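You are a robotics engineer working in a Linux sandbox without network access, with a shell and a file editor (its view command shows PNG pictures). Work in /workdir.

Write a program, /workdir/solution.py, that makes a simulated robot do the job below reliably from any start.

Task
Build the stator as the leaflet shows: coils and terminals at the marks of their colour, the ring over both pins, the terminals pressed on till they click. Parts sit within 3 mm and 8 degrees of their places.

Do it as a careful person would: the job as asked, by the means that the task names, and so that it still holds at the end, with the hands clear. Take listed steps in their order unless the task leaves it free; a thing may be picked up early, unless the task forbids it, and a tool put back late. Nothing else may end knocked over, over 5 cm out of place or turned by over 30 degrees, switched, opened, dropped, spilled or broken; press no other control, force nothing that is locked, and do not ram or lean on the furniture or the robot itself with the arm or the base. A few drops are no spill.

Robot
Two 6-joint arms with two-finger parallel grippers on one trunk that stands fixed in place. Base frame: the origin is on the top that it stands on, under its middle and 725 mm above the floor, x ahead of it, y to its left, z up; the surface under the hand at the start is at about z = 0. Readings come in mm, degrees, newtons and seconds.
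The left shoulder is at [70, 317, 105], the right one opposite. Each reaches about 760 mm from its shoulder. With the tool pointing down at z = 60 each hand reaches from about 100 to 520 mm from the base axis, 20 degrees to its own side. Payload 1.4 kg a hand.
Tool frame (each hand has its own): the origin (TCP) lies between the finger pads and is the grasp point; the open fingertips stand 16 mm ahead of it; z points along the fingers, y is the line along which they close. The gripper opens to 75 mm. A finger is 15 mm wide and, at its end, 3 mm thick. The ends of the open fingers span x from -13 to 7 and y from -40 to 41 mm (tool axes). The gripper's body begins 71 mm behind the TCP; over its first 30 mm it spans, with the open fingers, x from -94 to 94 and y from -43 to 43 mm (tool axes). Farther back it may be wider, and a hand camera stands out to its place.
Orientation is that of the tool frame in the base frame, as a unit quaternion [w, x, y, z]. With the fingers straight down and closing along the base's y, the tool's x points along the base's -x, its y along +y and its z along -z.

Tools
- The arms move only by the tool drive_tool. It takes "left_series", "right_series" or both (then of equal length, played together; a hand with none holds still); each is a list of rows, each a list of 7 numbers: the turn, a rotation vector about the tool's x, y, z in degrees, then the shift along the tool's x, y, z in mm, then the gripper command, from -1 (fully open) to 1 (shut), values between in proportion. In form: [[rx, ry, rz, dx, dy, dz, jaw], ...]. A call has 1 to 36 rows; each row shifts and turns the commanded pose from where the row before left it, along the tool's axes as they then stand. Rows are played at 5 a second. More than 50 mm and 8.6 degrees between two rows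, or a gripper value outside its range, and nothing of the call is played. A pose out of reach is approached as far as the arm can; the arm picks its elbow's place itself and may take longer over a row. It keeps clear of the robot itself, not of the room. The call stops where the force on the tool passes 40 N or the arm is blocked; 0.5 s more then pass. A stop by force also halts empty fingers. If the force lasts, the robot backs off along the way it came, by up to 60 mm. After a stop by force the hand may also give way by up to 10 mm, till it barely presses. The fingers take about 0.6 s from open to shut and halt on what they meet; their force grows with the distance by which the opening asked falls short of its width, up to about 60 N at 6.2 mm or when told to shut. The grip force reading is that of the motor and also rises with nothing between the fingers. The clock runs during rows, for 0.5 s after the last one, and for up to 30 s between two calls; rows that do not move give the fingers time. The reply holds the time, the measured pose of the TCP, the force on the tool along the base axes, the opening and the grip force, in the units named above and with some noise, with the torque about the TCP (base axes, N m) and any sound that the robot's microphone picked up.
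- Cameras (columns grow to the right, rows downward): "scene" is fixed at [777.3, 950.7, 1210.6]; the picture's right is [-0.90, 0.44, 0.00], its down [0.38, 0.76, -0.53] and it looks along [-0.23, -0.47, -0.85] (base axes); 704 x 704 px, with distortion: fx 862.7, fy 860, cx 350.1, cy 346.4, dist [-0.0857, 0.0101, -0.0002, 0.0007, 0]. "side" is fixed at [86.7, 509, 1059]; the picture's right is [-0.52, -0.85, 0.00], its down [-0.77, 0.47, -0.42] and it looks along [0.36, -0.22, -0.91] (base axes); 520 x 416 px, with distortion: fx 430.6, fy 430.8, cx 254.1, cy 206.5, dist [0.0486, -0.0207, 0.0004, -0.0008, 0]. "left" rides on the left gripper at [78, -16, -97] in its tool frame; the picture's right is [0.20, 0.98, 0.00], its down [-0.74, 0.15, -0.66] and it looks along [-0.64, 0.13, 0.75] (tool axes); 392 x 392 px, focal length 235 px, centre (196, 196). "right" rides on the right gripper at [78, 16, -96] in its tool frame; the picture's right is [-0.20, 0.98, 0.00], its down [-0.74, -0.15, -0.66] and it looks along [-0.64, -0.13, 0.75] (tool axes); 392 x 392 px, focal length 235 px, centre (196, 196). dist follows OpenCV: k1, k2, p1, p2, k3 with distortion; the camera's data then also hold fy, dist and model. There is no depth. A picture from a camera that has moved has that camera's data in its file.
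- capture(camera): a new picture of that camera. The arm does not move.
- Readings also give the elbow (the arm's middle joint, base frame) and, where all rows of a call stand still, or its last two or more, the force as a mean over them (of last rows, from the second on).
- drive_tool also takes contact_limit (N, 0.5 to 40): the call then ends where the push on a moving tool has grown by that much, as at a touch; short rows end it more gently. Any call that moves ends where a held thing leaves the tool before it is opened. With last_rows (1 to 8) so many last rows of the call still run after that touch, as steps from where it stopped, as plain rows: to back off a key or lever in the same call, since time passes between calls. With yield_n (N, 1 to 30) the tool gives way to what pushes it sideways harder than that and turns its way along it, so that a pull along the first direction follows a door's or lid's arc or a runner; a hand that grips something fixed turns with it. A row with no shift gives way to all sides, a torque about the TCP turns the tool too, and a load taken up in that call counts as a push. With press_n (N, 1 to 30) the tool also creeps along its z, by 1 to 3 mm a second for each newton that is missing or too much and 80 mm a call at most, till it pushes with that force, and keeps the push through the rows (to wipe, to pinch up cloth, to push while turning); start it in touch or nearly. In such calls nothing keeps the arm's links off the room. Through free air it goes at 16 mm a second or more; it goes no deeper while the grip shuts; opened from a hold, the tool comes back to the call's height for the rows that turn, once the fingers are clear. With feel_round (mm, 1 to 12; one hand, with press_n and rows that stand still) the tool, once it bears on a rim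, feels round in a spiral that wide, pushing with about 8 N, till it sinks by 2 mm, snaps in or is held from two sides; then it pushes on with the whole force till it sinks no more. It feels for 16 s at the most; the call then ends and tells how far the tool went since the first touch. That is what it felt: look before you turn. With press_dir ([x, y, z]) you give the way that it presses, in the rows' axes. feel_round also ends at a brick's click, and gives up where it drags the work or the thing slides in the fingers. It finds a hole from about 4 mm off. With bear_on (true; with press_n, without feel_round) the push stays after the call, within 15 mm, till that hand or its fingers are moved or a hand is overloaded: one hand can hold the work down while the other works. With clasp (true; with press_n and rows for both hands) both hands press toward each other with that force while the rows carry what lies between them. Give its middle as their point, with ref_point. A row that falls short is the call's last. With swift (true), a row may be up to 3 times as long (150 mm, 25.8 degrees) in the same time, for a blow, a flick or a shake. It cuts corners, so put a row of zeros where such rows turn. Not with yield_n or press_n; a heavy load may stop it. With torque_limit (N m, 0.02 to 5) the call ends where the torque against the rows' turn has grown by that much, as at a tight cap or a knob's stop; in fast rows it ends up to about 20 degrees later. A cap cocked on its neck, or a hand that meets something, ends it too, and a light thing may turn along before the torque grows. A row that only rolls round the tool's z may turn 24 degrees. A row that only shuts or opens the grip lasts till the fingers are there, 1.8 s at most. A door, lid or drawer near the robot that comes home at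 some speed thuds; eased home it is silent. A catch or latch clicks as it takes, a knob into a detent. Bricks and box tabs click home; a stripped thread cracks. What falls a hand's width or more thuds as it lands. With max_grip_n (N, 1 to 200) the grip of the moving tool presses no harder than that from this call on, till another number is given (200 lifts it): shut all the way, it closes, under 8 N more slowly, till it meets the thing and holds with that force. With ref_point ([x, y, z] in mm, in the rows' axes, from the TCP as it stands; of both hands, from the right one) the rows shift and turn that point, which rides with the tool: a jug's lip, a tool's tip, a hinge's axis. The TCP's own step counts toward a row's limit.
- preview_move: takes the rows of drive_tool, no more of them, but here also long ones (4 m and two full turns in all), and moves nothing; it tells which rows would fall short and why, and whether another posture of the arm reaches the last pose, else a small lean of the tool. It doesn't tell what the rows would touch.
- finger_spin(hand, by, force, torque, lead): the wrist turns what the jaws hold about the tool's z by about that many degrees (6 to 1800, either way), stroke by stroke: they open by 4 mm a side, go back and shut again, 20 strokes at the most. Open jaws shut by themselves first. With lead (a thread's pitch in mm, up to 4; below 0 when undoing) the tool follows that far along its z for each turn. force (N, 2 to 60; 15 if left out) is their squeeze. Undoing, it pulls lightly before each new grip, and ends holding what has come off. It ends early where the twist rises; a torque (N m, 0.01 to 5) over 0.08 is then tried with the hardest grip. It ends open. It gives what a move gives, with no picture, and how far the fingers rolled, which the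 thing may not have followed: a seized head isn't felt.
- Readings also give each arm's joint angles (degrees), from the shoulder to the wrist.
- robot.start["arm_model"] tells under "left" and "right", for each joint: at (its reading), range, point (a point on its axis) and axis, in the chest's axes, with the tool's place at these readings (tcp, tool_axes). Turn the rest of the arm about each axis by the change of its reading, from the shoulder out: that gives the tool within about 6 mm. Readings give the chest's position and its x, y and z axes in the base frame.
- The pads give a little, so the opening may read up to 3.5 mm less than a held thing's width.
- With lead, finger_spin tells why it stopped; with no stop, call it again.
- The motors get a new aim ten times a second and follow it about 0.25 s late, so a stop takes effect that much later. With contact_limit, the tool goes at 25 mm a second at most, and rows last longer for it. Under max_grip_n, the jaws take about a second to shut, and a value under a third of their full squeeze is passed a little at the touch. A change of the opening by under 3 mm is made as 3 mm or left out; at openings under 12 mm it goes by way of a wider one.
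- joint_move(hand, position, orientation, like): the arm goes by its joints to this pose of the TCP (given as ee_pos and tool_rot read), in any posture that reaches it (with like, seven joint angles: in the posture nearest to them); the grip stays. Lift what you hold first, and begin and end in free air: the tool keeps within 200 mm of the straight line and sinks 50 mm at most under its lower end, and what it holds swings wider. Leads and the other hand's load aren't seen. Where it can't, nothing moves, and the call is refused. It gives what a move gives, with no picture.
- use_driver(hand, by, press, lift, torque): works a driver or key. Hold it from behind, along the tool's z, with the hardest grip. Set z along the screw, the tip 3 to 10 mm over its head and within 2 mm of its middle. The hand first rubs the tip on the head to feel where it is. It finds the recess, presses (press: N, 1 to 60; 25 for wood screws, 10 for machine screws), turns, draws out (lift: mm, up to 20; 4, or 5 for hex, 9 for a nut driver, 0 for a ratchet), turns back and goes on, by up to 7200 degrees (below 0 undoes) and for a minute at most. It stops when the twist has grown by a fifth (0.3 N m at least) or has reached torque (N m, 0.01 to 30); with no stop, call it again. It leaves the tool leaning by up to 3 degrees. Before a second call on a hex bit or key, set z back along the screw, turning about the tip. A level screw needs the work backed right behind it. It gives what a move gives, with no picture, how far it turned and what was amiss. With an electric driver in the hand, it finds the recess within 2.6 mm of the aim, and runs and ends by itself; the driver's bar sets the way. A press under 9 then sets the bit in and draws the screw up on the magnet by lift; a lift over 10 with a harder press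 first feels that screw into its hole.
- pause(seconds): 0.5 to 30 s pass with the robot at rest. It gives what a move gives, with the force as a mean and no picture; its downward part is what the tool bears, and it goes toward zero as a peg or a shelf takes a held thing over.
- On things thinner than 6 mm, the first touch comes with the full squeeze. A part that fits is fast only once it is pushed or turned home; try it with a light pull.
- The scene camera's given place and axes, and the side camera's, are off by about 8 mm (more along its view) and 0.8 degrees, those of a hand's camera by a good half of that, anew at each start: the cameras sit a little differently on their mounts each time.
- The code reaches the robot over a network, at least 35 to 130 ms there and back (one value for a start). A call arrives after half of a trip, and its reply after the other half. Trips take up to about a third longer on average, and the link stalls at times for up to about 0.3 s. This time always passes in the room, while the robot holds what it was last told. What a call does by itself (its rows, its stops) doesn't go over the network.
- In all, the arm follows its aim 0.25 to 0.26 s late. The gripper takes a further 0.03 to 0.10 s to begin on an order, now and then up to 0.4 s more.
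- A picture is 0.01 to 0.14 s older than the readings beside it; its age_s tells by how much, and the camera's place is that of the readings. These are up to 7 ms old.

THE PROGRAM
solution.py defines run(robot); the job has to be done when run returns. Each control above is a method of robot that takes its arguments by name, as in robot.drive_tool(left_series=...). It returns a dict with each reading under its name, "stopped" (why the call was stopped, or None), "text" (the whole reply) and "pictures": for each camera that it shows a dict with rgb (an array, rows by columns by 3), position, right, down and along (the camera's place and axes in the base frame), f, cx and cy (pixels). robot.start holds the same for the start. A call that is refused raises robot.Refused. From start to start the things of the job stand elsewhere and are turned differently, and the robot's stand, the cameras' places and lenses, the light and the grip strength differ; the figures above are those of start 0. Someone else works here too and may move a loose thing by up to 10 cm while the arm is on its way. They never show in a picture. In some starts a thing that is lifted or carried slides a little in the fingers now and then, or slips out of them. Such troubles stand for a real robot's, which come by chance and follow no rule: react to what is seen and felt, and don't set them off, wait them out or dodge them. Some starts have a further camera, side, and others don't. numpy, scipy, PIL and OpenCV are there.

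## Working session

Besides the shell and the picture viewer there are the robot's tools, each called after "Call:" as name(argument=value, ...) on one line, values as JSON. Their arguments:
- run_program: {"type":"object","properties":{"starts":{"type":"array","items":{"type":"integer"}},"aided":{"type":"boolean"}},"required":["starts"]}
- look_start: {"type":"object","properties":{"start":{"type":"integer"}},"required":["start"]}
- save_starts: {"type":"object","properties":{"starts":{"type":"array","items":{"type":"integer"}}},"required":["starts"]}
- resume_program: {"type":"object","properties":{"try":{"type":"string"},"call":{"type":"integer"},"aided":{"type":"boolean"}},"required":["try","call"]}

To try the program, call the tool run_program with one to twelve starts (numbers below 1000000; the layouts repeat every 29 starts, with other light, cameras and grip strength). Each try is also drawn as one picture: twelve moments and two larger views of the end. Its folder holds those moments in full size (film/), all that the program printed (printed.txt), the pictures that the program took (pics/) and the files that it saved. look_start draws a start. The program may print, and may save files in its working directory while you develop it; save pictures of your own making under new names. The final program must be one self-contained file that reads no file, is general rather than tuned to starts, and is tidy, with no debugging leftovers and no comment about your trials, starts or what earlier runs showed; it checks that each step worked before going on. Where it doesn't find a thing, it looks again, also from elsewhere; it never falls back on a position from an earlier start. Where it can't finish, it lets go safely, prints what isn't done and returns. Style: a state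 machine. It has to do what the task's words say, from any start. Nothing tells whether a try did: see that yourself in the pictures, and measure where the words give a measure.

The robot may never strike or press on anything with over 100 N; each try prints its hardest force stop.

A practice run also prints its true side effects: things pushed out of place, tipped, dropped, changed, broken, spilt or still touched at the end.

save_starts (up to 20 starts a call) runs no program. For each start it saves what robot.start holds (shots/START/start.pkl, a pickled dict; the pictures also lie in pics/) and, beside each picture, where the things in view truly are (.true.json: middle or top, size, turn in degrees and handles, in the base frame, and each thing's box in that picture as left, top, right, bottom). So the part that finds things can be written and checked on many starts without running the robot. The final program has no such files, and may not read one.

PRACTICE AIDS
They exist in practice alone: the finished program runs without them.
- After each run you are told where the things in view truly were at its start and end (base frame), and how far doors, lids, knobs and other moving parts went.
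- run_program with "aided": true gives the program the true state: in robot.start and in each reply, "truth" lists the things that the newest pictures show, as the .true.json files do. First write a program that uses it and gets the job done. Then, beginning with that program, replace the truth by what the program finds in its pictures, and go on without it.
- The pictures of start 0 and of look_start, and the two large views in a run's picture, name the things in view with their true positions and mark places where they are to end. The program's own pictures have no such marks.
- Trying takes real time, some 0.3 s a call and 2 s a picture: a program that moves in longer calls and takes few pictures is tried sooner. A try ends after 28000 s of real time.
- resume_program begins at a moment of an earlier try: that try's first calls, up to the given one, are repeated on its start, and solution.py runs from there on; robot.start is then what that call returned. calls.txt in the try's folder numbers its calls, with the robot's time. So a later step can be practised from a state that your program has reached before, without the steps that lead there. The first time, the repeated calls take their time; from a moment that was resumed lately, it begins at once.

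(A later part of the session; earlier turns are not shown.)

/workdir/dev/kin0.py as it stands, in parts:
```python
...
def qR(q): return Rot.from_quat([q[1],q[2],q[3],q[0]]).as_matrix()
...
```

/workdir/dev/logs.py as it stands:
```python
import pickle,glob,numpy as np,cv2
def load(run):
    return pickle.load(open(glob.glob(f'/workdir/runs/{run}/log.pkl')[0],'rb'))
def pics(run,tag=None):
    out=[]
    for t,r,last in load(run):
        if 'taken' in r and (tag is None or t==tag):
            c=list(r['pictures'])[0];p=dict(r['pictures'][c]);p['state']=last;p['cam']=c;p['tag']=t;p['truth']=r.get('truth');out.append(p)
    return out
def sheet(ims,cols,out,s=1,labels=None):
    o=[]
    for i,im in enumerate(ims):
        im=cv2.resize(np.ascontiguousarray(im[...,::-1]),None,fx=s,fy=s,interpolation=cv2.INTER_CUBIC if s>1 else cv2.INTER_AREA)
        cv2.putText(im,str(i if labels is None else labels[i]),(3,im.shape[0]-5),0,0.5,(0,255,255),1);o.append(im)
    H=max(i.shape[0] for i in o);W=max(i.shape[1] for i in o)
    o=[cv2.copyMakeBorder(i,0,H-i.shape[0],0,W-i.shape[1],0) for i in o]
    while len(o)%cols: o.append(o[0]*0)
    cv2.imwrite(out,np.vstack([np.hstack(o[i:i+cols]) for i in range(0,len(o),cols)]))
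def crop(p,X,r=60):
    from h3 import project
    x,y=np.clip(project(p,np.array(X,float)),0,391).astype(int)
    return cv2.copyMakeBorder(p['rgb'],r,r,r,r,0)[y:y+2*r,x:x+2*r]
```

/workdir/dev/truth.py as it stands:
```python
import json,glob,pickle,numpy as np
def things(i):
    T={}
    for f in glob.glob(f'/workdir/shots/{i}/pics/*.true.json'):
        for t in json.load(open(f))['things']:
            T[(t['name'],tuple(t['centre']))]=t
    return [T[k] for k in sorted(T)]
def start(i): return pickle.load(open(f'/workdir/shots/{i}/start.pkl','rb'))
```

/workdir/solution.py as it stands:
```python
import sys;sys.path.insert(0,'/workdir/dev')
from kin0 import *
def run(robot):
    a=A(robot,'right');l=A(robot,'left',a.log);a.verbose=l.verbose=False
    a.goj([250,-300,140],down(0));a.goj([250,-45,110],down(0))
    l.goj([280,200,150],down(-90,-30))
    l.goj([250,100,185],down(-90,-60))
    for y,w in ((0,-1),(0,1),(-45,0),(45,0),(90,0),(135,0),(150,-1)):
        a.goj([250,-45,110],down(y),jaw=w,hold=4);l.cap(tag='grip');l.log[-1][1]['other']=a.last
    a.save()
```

View /workdir/v/a.png

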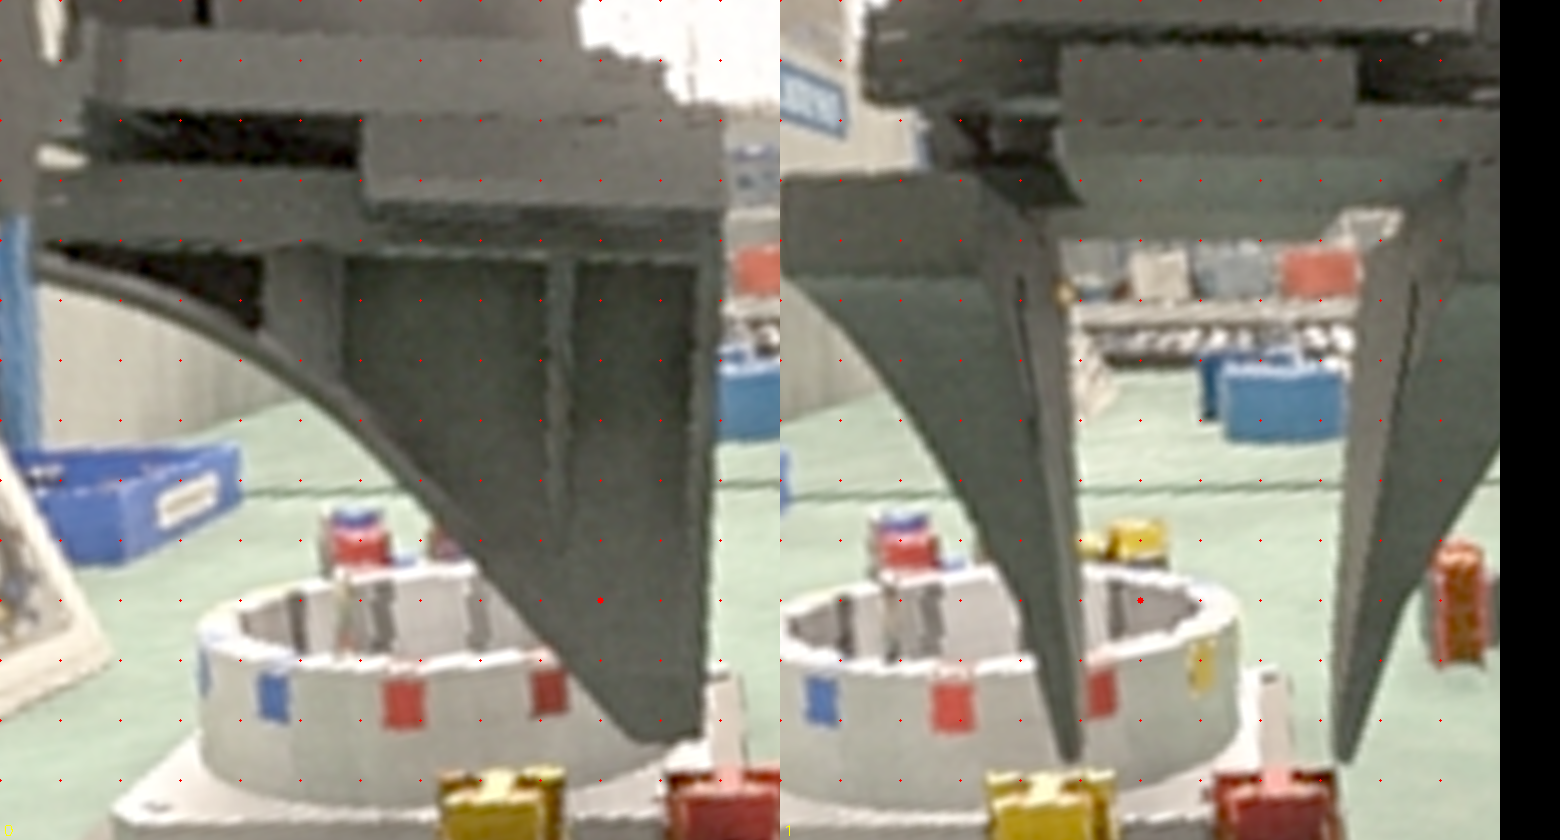

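```bash
mkdir -p /workdir/src; cd /workdir; cat > src/a_geometry.py <<'E'
"""Builds the stator: twelve coils into the housing, the ring over its pins, three terminals onto the ring.

Lengths are in mm and angles in degrees. A pose is a 4 x 4 matrix, in the base frame unless said otherwise.
"""
import itertools
from functools import cached_property, lru_cache

import cv2
import numpy as np
from scipy.optimize import least_squares
from scipy.spatial import ConvexHull
from scipy.spatial.transform import Rotation

# ---------------------------------------------------------------------------------------------- geometry

X, Y, Z = np.eye(3)
norm = np.linalg.norm


def turn(vector):
    """The pose that turns by a rotation vector."""
    pose = np.eye(4)
    pose[:3, :3] = cv2.Rodrigues(np.radians(np.asarray(vector, float)))[0]
    return pose


def shift(vector):
    pose = np.eye(4)
    pose[:3, 3] = vector
    return pose


def inverse(pose):
    result = np.eye(4)
    result[:3, :3] = pose[:3, :3].T
    result[:3, 3] = -pose[:3, 3] @ pose[:3, :3]
    return result


def apply(pose, points):
    return np.asarray(points, float) @ pose[:3, :3].T + pose[:3, 3]


def rotation_vector(pose):
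    return Rotation.from_matrix(pose[:3, :3]).as_rotvec(degrees=True)


def nudge(pose, step):
    """Shifts a pose by step[:3] and turns it about its own origin by step[3:], both in the outer axes."""
    result = turn(step[3:]) @ pose
    result[:3, 3] = pose[:3, 3] + step[:3]
    return result


def difference(pose, origin):
    """The step that nudges origin into pose."""
    return np.r_[pose[:3, 3] - origin[:3, 3], rotation_vector(pose @ inverse(origin))]


def between(start, end, share):
    return nudge(start, share * difference(end, start))


def raised(pose, height):
    return shift(height * Z) @ pose


def bearing(vector):
    return np.degrees(np.arctan2(vector[1], vector[0]))


def polar(radius, angle, z=0.0):
    return np.array([radius * np.cos(np.radians(angle)), radius * np.sin(np.radians(angle)), z])


def angle_between(a, b):
    return np.degrees(np.arccos(np.clip(a @ b / norm(a) / norm(b), -1, 1)))


def wrap(angle):
    return (angle + 180) % 360 - 180


def ramp(value, zero, one):
    return np.clip((value - zero) / (one - zero), 0, 1)


def grid(*axes):
    return np.stack(np.meshgrid(*axes), -1).astype(float)
E
cat > src/b_shape.py <<'E'
# ---------------------------------------------------------------------------------------------- shapes

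RED, YELLOW, BLUE, COPPER, STEEL, WHITE, DARK, BRASS, NOTHING = range(9)
COLOURS = {RED: "red", YELLOW: "yellow", BLUE: "blue"}


class Shape:
    """A rigid body made of convex blocks, each given by its corners and its material."""

    def __init__(self, blocks, spacing=1.5):
        self.blocks = [(np.asarray(corners, float), material) for corners, material in blocks]
        self.spacing = spacing
        self.materials = np.array([material for _, material in blocks])
        self.corners = np.vstack([corners for corners, _ in self.blocks])
        self.hulls = [ConvexHull(corners) for corners, _ in self.blocks]
        faces = [np.unique(hull.equations.round(4) + 0.0, axis=0) for hull in self.hulls]
        most = max(map(len, faces))
        self.planes = np.array([np.resize(planes, (most, 4)) for planes in faces], np.float32)
        self.middles = np.array([(corners.min(0) + corners.max(0)) / 2 for corners, _ in self.blocks])
        self.radii = np.array([norm(corners - middle, axis=1).max() for (corners, _), middle in zip(self.blocks, self.middles)])

    @cached_property
    def edges(self):
        """Points along the edges that lie in no other block, with the edge's direction and its faces' normals."""
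        rows = []
        for (corners, _), hull in zip(self.blocks, self.hulls):
            for face, neighbours in enumerate(hull.neighbors):
                for opposite, other in enumerate(neighbours):
                    normals = hull.equations[[face, other], :3]
                    if other > face and normals[0] @ normals[1] < 0.9999:
                        a, b = corners[np.delete(hull.simplices[face], opposite)]
                        count = max(1, round(norm(b - a) / self.spacing))
                        rows += [[a + (b - a) * (k + 0.5) / count, (b - a) / norm(b - a), *normals] for k in range(count)]
        rows = np.array(rows)
        return rows[self.distance(rows[:, 0]) > -0.05]

    def distance(self, points):
        """How far the points lie outside the body at least; below zero inside it."""
        heights = points.astype(np.float32) @ self.planes[..., :3].reshape(-1, 3).T + self.planes[..., 3].ravel()
        return heights.reshape(len(points), *self.planes.shape[:2]).max(2).min(1)

    def cast(self, origin, rays):
        """Range, material and normal where each unit ray first meets the body."""
        ranges, materials, normals = np.full(len(rays), np.inf), np.full(len(rays), NOTHING), np.zeros((len(rays), 3))
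        offsets = self.middles - origin
        ray, block = np.nonzero(rays @ offsets.T > np.sqrt(np.maximum((offsets ** 2).sum(1) - self.radii ** 2, 0)))
        planes = self.planes[block]
        slope = np.einsum("nfk,nk->nf", planes[..., :3], rays[ray].astype(np.float32))
        slope[slope == 0] = 1e-9
        crossing = -(self.planes[..., :3] @ origin + self.planes[..., 3]).astype(np.float32)[block] / slope
        entries = np.where(slope < 0, crossing, -np.inf)
        entry = entries.max(1)
        hits = np.flatnonzero((entry > 0) & (entry < np.where(slope > 0, crossing, np.inf).min(1)))
        hits = hits[np.argsort(-entry[hits])]
        ranges[ray[hits]] = entry[hits]
        materials[ray[hits]] = self.materials[block[hits]]
        normals[ray[hits]] = planes[hits, entries[hits].argmax(1), :3]
        return ranges, materials, normals


def prism(outline, low, high):
    return [[x, y, z] for x, y in outline for z in (low, high)]


def box(x0, x1, y0, y1, z0, z1):
    return prism(itertools.product((x0, x1), (y0, y1)), z0, z1)


def mirrored(outline):
    """An outline together with its mirror image in y; points on the axis are kept once."""
    return [*outline, *((x, -y) for x, y in outline if y)]


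def cylinder(radius, low, high, centre=(0, 0), sides=16):
    return prism([polar(radius, 360 * k / sides)[:2] + centre[:2] for k in range(sides)], low, high)


def annulus(inner, outer, low, high, material, sides=36):
    angles = np.linspace(0, 360, sides + 1)
    return [(prism([polar(radius, angle)[:2] for radius in (inner, outer) for angle in pair], low, high), material)
            for pair in zip(angles, angles[1:])]
E
cat > src/d_view.py <<'E'
# ---------------------------------------------------------------------------------------------- pictures


class View:
    """A picture with its camera's pose, and the bodies known to stand in it as (shape, pose) pairs."""

    def __init__(self, picture, pose=None, bodies=()):
        self.rgb = np.asarray(picture["rgb"], np.float32)
        self.focal = np.array([picture["f"], picture.get("fy", picture["f"])])
        self.centre = np.array([picture["cx"], picture["cy"]]) - 0.5
        self.dist = np.array(picture.get("dist", np.zeros(5)), float)
        self.pose = stated_pose(picture) if pose is None else pose
        self.bodies = list(bodies)

    def project(self, points):
        local = apply(inverse(self.pose), points)
        flat = local[..., :2] / np.maximum(local[..., 2:], 1)
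        square = np.minimum((flat ** 2).sum(-1, keepdims=True), 2)
        pixels = flat * (1 + square * (self.dist[0] + square * self.dist[1])) * self.focal + self.centre
        return np.where(local[..., 2:] > 1, pixels, -1e4)

    def rays(self, pixels):
        bent = flat = (np.asarray(pixels, float) - self.centre) / self.focal
        for _ in range(4 * self.dist.any()):
            square = (flat ** 2).sum(-1, keepdims=True)
            flat = bent / (1 + square * (self.dist[0] + square * self.dist[1]))
        rays = np.concatenate([flat, np.ones_like(flat[..., :1])], -1) @ self.pose[:3, :3].T
        return rays / norm(rays, axis=-1, keepdims=True)

    def at_height(self, pixels, z):
        rays = self.rays(pixels)
        return self.pose[:3, 3] + rays * (z - self.pose[2, 3]) / np.minimum(rays[..., 2:], -1e-3)

    def inside(self, pixels, margin=0):
        return ((pixels >= margin) & (pixels <= np.array(self.rgb.shape[1::-1]) - 1 - margin)).all(-1)

    def cast(self, shape, pose, pixels):
        back = inverse(pose)
        return shape.cast(apply(back, self.pose[:3, 3]), self.rays(pixels) @ back[:3, :3].T)

    def free_range(self, pixels):
        """How far each pixel sees before a known body is in the way."""
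        return np.min([np.full(len(pixels), np.inf), *(self.cast(*body, pixels)[0] for body in self.bodies)], 0)

    @cached_property
    def likeness(self):
        """For each pixel and material, from 0 to 1, how much it looks like that material."""
        hue, _, value = np.moveaxis(cv2.cvtColor(cv2.GaussianBlur(self.rgb, (0, 0), 0.5), cv2.COLOR_RGB2HSV), -1, 0)
        colour = (value - cv2.GaussianBlur(self.rgb, (0, 0), 0.5).min(-1)) / (value + 12)

        def hues(middle, half, soft):
            return ramp(abs(wrap(hue - middle)), half + soft, half)

        grey = ramp(colour, 0.36, 0.22)
        return np.stack([hues(-2, 11, 6) * ramp(colour, 0.22, 0.38), hues(50, 9, 6) * ramp(colour, 0.26, 0.42),
                         hues(222, 14, 10) * ramp(colour, 0.18, 0.34), hues(26, 12, 6) * ramp(colour, 0.25, 0.4),
                         grey, grey, grey * ramp(value, 170, 110), hues(42, 18, 10) * ramp(colour, 0.1, 0.25),
                         np.ones_like(hue)], -1).astype(np.float32)


def stated_pose(picture):
    pose = shift(picture["position"])
    pose[:3, :3] = Rotation.from_matrix(np.transpose([picture["right"], picture["down"], picture["along"]])).as_matrix()
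    return pose


def sample(image, pixels):
    pixels = np.asarray(pixels, np.float32)
    return cv2.remap(image, pixels[..., 0], pixels[..., 1], cv2.INTER_LINEAR)


def visible_edges(view, shape, pose):
    """The edge points of a shape that the view shows: place, pixel, normal in the picture, material on either side."""
    points, directions, first, second = np.moveaxis(shape.edges, 1, 0)
    eye = apply(inverse(pose), view.pose[:3, 3])
    facing = [((eye - points) * normals).sum(1) > 0 for normals in (first, second)]
    keep = (facing[0] != facing[1]) | (facing[0] & ((first * second).sum(1) < 0.8))
    points, directions = points[keep], directions[keep]
    pixels = view.project(apply(pose, points))
    along = view.project(apply(pose, points + 0.1 * directions)) - pixels
    length = norm(along, axis=1) / 0.1
    keep = view.inside(pixels, 4) & (length > 0.1)
    points, pixels, length = points[keep], pixels[keep], length[keep]
    normals = along[keep][:, ::-1] * [-10, 10] / length[:, None]
    ranges = norm(points - eye, axis=1)
    slack = 0.02 * ranges
    sides = [view.cast(shape, pose, pixels + side * 0.4 * normals) for side in (-1, 1)]
    (range0, material0, normal0), (range1, material1, normal1) = sides
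    nearest = np.minimum(range0, range1)
    keep = (abs(nearest - ranges) < slack) & ((material0 != material1) | ((normal0 * normal1).sum(1) < 0.8))
    for side in (-2, 2):
        keep[keep] = view.free_range((pixels + side * normals)[keep]) > (ranges - slack)[keep]
    return points[keep], pixels[keep], normals[keep], np.c_[material0, material1][keep], (length * shape.spacing)[keep]


def measure_edges(view, shape, pose, reach):
    """Finds the picture's edge within reach pixels of each visible edge point: point, normal, place on it, weight."""
    points, pixels, normals, materials, lengths = visible_edges(view, shape, pose)
    keep = ~np.isin(materials, (COPPER, BRASS)).any(1)
    points, pixels, normals, materials, lengths = (item[keep] for item in (points, pixels, normals, materials, lengths))
    if not len(points):
        return points, normals, np.zeros(0), np.zeros(0), 0.0
    steps = np.arange(-reach - 1.5, reach + 1.6, 0.5)
    line = pixels[:, None] + steps[:, None] * normals[:, None]
    sideways = 0.8 * normals[:, None, ::-1] * [-1, 1]
    profile = sum(sample(view.rgb, line + side * sideways) for side in (-1, 0, 1)) / 3
    slope = norm(profile[:, 2:] - profile[:, :-2], axis=-1)[:, 1:-1]
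    looks = np.concatenate([sample(np.ascontiguousarray(view.likeness[..., k:k + 3]), line) for k in (0, 3, 6)], -1)
    index = np.arange(len(points))
    before, after = looks[index, :-6, materials[:, 0]], looks[index, 6:, materials[:, 1]]
    agreement = (0.1 + before) * (0.1 + after)
    for side, (own, beyond) in enumerate(((0, np.s_[6:]), (1, np.s_[:-6]))):
        coloured = (materials[:, own] <= BLUE) & (materials[:, 1 - side] != materials[:, own])
        agreement[coloured] *= 1.1 - 0.8 * looks[index, beyond, materials[:, own]][coloured]
    peaks = (slope[:, 1:-1] >= slope[:, :-2]) & (slope[:, 1:-1] > slope[:, 2:])
    contrast = slope[:, 1:-1] / (profile[:, 3:-3].mean(-1) + 30)
    quality = peaks * agreement * contrast ** 2 / (contrast ** 2 + 0.2 ** 2)
    best = (quality * np.exp(-0.5 * (steps[3:-3] / reach) ** 2)).argmax(1)
    low, middle, high = (slope[index, best + k] for k in range(3))
    offset = steps[3:-3][best] + 0.25 * np.clip((low - high) / np.minimum(low - 2 * middle + high, -1e-3), -1, 1)
    spans = np.minimum(lengths / 2, 1)
    return points, normals, (pixels * normals).sum(1) + offset, np.minimum(quality[index, best], 1) * spans, spans.sum()


def fit_pose(shots, pose, sigma, reaches=(5, 3, 2, 1.5), prior=None):
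    """Refines a pose by the edges in shots, which are (view, shape) pairs; sigma says how far it may lie from prior.

    Returns the pose, the share of the expected edges that were found on it, and their length in pixels.
    """
    prior = pose if prior is None else prior
    stiffness = np.diag(1 / np.asarray(sigma, float) ** 2)
    share = length = 0.0
    for reach in reaches:
        found = [(view, *measure_edges(view, shape, pose, reach)) for view, shape in shots]
        expected = sum(item[-1] for item in found)
        if expected < 5:
            return pose, 0.0, 0.0
        for scale in reach * np.array([0.7, 0.4, 0.3, 0.3]):
            matrix, pull, length = stiffness.copy(), stiffness @ difference(prior, pose), 0.0
            for view, points, normals, places, weights, _ in found:
                world = apply(pose, points)
                local = apply(inverse(view.pose), world)
                errors = places - (view.project(world) * normals).sum(1)
                scaled = normals * view.focal / local[:, 2:]
                gradient = np.c_[scaled, -(scaled * local[:, :2]).sum(1) / local[:, 2]] @ view.pose[:3, :3].T
                jacobian = np.c_[gradient, np.radians(np.cross(world - pose[:3, 3], gradient))]
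                trust = weights / (1 + (errors / scale) ** 2) ** 2 / max(0.7, scale) ** 2
                matrix += jacobian.T @ (jacobian * trust[:, None])
                pull += jacobian.T @ (trust * errors)
                length += weights @ np.exp(-0.5 * (errors / 0.7) ** 2)
            pose = nudge(pose, np.linalg.solve(matrix, pull))
        share = length / expected
    return pose, share, 2 * length
E
cat > dev/build.py <<'E'
import glob,sys
def text(): return '\n\n'.join(open(f).read().rstrip()+'\n' for f in sorted(glob.glob('/workdir/src/*.py')))
if __name__=='__main__': open('/workdir/solution.py','w').write(text())
E
cat > dev/S.py <<'E'
import glob as _g
for _f in sorted(_g.glob('/workdir/src/*.py')): exec(compile(open(_f).read(),_f,'exec'))
np.set_printoptions(suppress=True,precision=2,linewidth=200)
E
cat > dev/viz.py <<'E'
from S import *
def overlay(view,items,s=4,r=None,centre=None):
    im=cv2.resize(np.clip((view.rgb/255)**0.8*255,0,255).astype(np.uint8),None,fx=s,fy=s,interpolation=cv2.INTER_CUBIC)
    for shape,pose in items:
        _,px,*_=visible_edges(view,shape,pose)
        for u in px: cv2.circle(im,tuple(((u+.5)*s*4-2).astype(int)),3,(0,255,255),-1,cv2.LINE_AA,2)
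    if r:
        c=view.project(items[0][1][:3,3] if centre is None else centre);x,y=(np.clip(c,0,391)*s).astype(int);R=int(r*s)
        im=cv2.copyMakeBorder(im,R,R,R,R,0)[y:y+2*R,x:x+2*R]
    return im
def fitdims(make,d0,shots,free,sigma,rounds=(3,2,2,1.5,1.5),wprior=0.3,verbose=True):
    """shots: list of dict(views=[(view,arg)],pose,prior); make(dims,arg)->blocks"""
    d=dict(d0)
    for reach in rounds:
        H=np.diag(np.full(len(free),wprior**2));g=H@np.array([d0[k]-d[k] for k in free]);tot=[]
        cache={}
        def get(arg):
            if arg not in cache:
                sh=Shape(make(d,arg));dv=[]
                for k in free:
                    e=dict(d);e[k]+=0.01;dv.append([(np.array(b[0],float)-a[0])/0.01 for a,b in zip(sh.blocks,make(e,arg))])
                # per-edge-sample derivative
                P=[];D=[]
                for bi,((c,_),hull) in enumerate(zip(sh.blocks,sh.hulls)):
                    for face,nb in enumerate(hull.neighbors):
                        for opp,other in enumerate(nb):
                            n=hull.equations[[face,other],:3]
                            if other>face and n[0]@n[1]<0.9999:
                                i,j=np.delete(hull.simplices[face],opp);cnt=max(1,round(norm(c[j]-c[i])/sh.spacing))
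                                for k in range(cnt):
                                    t=(k+.5)/cnt;P.append(c[i]+(c[j]-c[i])*t);D.append([v[bi][i]*(1-t)+v[bi][j]*t for v in dv])
                from scipy.spatial import cKDTree
                cache[arg]=(sh,cKDTree(P),np.array(D))
            return cache[arg]
        for s in shots:
            s['pose'],share,L=fit_pose([(v,get(a)[0]) for v,a in s['views']],s['pose'],s.get('sigma',sigma),(reach,),s['prior']);s['share']=share
            if share<0.25: continue
            n=6+len(free);M=np.zeros((n,n));b=np.zeros(n);M[:6,:6]=np.diag(1/np.array(s.get('sigma',sigma),float)**2);b[:6]=M[:6,:6]@difference(s['prior'],s['pose']);pose=s['pose']
            for view,a in s['views']:
                sh,tree,D=get(a);pts,nm,pl,w,_=measure_edges(view,sh,pose,reach)
                if not len(pts): continue
                W=apply(pose,pts);l=apply(inverse(view.pose),W);e=pl-(view.project(W)*nm).sum(1);sc=nm*view.focal/l[:,2:]
                gr=np.c_[sc,-(sc*l[:,:2]).sum(1)/l[:,2]]@view.pose[:3,:3].T
                J=np.c_[gr,np.radians(np.cross(W-pose[:3,3],gr)),np.einsum('nfk,nk->nf',D[tree.query(pts)[1]],gr@pose[:3,:3])]
                t=w/(1+(e/(reach*.5))**2)**2/0.5;M+=J.T@(J*t[:,None]);b+=J.T@(t*e)
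            K=M[6:,:6]@np.linalg.inv(M[:6,:6]);H+=M[6:,6:]-K@M[:6,6:];g+=b[6:]-K@b[:6];tot.append(share)
        x=np.linalg.solve(H,g)*1.3
        for k,v in zip(free,x): d[k]+=v
    sd=np.sqrt(np.diag(np.linalg.inv(H)))
    if verbose: print(len(tot),'/',len(shots),'share %.2f'%np.mean(tot),' '.join('%s=%.2f(%.2f)'%(k,d[k],s) for k,s in zip(free,sd)))
    return d
E
cat > dev/f1.py <<'E'
from viz import *
from logs import pics,sheet
import truth,pickle,kin0
def tool(r,h):
    T=shift(r[h+'_ee_pos']);T[:3,:3]=kin0.qR(r[h+'_tool_rot']);return T
def finger(d,w):
    lv=[(d['z0'],d['f0'],d['b0'],d['i0'],d['o0']),(d['z1'],d['f1'],d['b1'],d['i1'],d['o1']),(d['z2'],d['f2'],d['b2'],d['i2'],d['o2']),(d['z3'],d['f3'],d['b3'],d['i3'],d['o3'])]
    B=[]
    for s in (1,-1):
        L=[[[x,s*(w/2+y),z] for x in (f,b) for y in (i,o)] for z,f,b,i,o in lv]
        B+=[(a+b,DARK) for a,b in zip(L,L[1:])]
    return B
D0=dict(z0=16,f0=5,b0=-5,i0=0,o0=2.5,z1=-3,f1=5.5,b1=-21,i1=.6,o1=7,z2=-25,f2=6,b2=-40,i2=1.3,o2=16,z3=-45,f3=7,b3=-65,i3=2,o3=25)
BODY=Shape([(box(-90,12,-70,70,-120,-48),DARK)])
class ToolView(View):
    def free_range(self,px): return np.where(px[:,1]>255,0,np.inf)
def shots():
    S=[]
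    for run in ('005_start11','005_start0','006_start0','006_start7','007_start3'):
        P=pics(run,'fingers');h=P[0]['cam'];P+=pics(run,'house')[3::4]
        C=inverse(tool(P[0]['state'],h))@stated_pose(P[0])
        S.append(dict(views=[(ToolView(p,C),round(p['state'][h+'_width'],1)) for p in P],pose=np.eye(4),prior=np.eye(4),name=run))
    for i in list(range(29))+[29,30,34,46]:
        s=truth.start(i)
        for h in ('left','right'):
            p=s['pictures'][h];S.append(dict(views=[(ToolView(p,inverse(tool(s,h))@stated_pose(p)),round(s[h+'_width'],1))],pose=np.eye(4),prior=np.eye(4),name=f'{i}{h[0]}'))
    return S
def coarse(views,make):
    best=None
    data=[]
    for v,w in views:
        pts,px,nm,mat,_=visible_edges(v,make(w),np.eye(4));k=(mat==NOTHING).any(1);nm=nm*np.where(mat[:,:1]==DARK,1,-1)
        g=cv2.GaussianBlur(np.log(v.rgb.max(-1)+20),(0,0),2.);G=np.dstack([cv2.Sobel(g,-1,1,0),cv2.Sobel(g,-1,0,1)])/8
        data.append((v,pts[k][::2],nm[k][::2],G))
    o=grid(np.arange(-14,14.1,1.5),np.arange(-14,14.1,1.5),np.arange(-14,14.1,2)).reshape(-1,3)@views[0][0].pose[:3,:3].T
    sc=sum(np.clip((sample(G,v.project(pts+o[:,None]))*nm).sum(-1),-.03,.08).mean(1) for v,pts,nm,G in data)
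    return shift(o[sc.argmax()])
if __name__=='__main__':
    S=shots();mk=lru_cache(None)(lambda w:Shape(finger(D0,w)))
    for s in S:
        s['pose']=coarse(s['views'],mk)
    sig=[5,5,5,.5,.5,.5]
    free=[k for k in D0 if k not in('z0','i0','z2','z3')]
    d=fitdims(finger,D0,S,free,sig,(6,6,4,4,3,3,2,2,1.5,1.5,1.5))
    P=np.array([difference(s['pose'],np.eye(4)) for s in S]);print(P[:5],np.mean(P,0),np.std(P,0),np.array([s['share'] for s in S]))
    pickle.dump((d,[(s['name'],s['pose']) for s in S]),open('f1.pkl','wb'))
    sheet([overlay(v,[(Shape(finger(d,w)),S[k]['pose'])],2)[250:620] for k,j in ((0,0),(0,2),(4,3),(4,5),(1,2),(1,5)) for v,w in [S[k]['views'][j]]],2,'../v/a.png')
E
cd dev; rm ../v/a.png; time python3 f1.py
```

```text
71 / 71 share 0.68 f0=6.50(0.54) b0=-5.35(0.54) o0=2.94(0.02) z1=-10.06(0.08) f1=6.63(0.54) b1=-28.40(0.54) i1=0.74(0.02) o1=7.47(0.03) f2=6.79(0.54) b2=-40.46(0.58) i2=1.77(0.03) o2=13.43(0.05) f3=6.28(0.54) b3=-65.00(3.33) i3=3.21(0.03) o3=22.39(0.04)
[[ 8.67  3.86 -0.29 -0.02  0.19  0.03]
 [-2.67  1.83  4.45 -0.26  0.14  0.25]
 [-3.12  0.98  3.71 -0.12 -0.09  0.18]
 [ 0.79 -2.15 -5.74 -0.24  0.26  0.06]
 [-0.65  2.52 -3.03 -0.12  0.75  0.06]] [-0.17  0.02 -1.36 -0.06  0.06  0.07] [3.85 3.15 4.6  0.26 0.24 0.26] [0.64 0.63 0.66 0.76 0.75 0.73 0.79 0.73 0.79 0.75 0.77 0.61 0.72 0.64 0.57 0.68 0.65 0.61 0.63 0.73 0.7  0.49 0.78 0.65 0.77 0.6  0.68 0.65 0.66 0.65 0.6  0.75 0.77 0.67 0.83 0.73 0.49 0.68 0.66
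 0.65 0.58 0.57 0.72 0.61 0.74 0.58 0.76 0.61 0.66 0.49 0.66 0.75 0.56 0.58 0.67 0.61 0.63 0.65 0.8  0.61 0.74 0.6  0.63 0.75 0.8  0.73 0.81 0.7  0.82 0.63 0.69]
real	0m50.442s
user	0m45.826s
sys	0m2.690s
```

```bash
cd /workdir; ls; ls dev src runs v; wc -l src/*.py dev/*.py
```

```text
dev
pics
runs
shots
solution.py
src
start0
v
dev:
S.py
__pycache__
build.py
cam.py
crop.py
explib.py
f1.pkl
f1.py
h1.pkl
h1.py
h2.py
h3.py
kin0.py
logs.py
mont.py
t.py
truth.py
viz.py

runs:
003_start0
005_start0
005_start11
006_start0
006_start3
006_start7
007_start3
008_start3

src:
a_geometry.py
b_shape.py
d_view.py

v:
a.png
b.png
c.png
d.png
e.png
m0.png
m1.png
m2.png
m3.png
   89 src/a_geometry.py
   81 src/b_shape.py
  153 src/d_view.py
    3 dev/S.py
    3 dev/build.py
   10 dev/cam.py
    4 dev/crop.py
   29 dev/explib.py
   47 dev/f1.py
   54 dev/h1.py
   33 dev/h2.py
   36 dev/h3.py
   72 dev/kin0.py
   22 dev/logs.py
   10 dev/mont.py
   15 dev/t.py
    8 dev/truth.py
   51 dev/viz.py
  720 total
```

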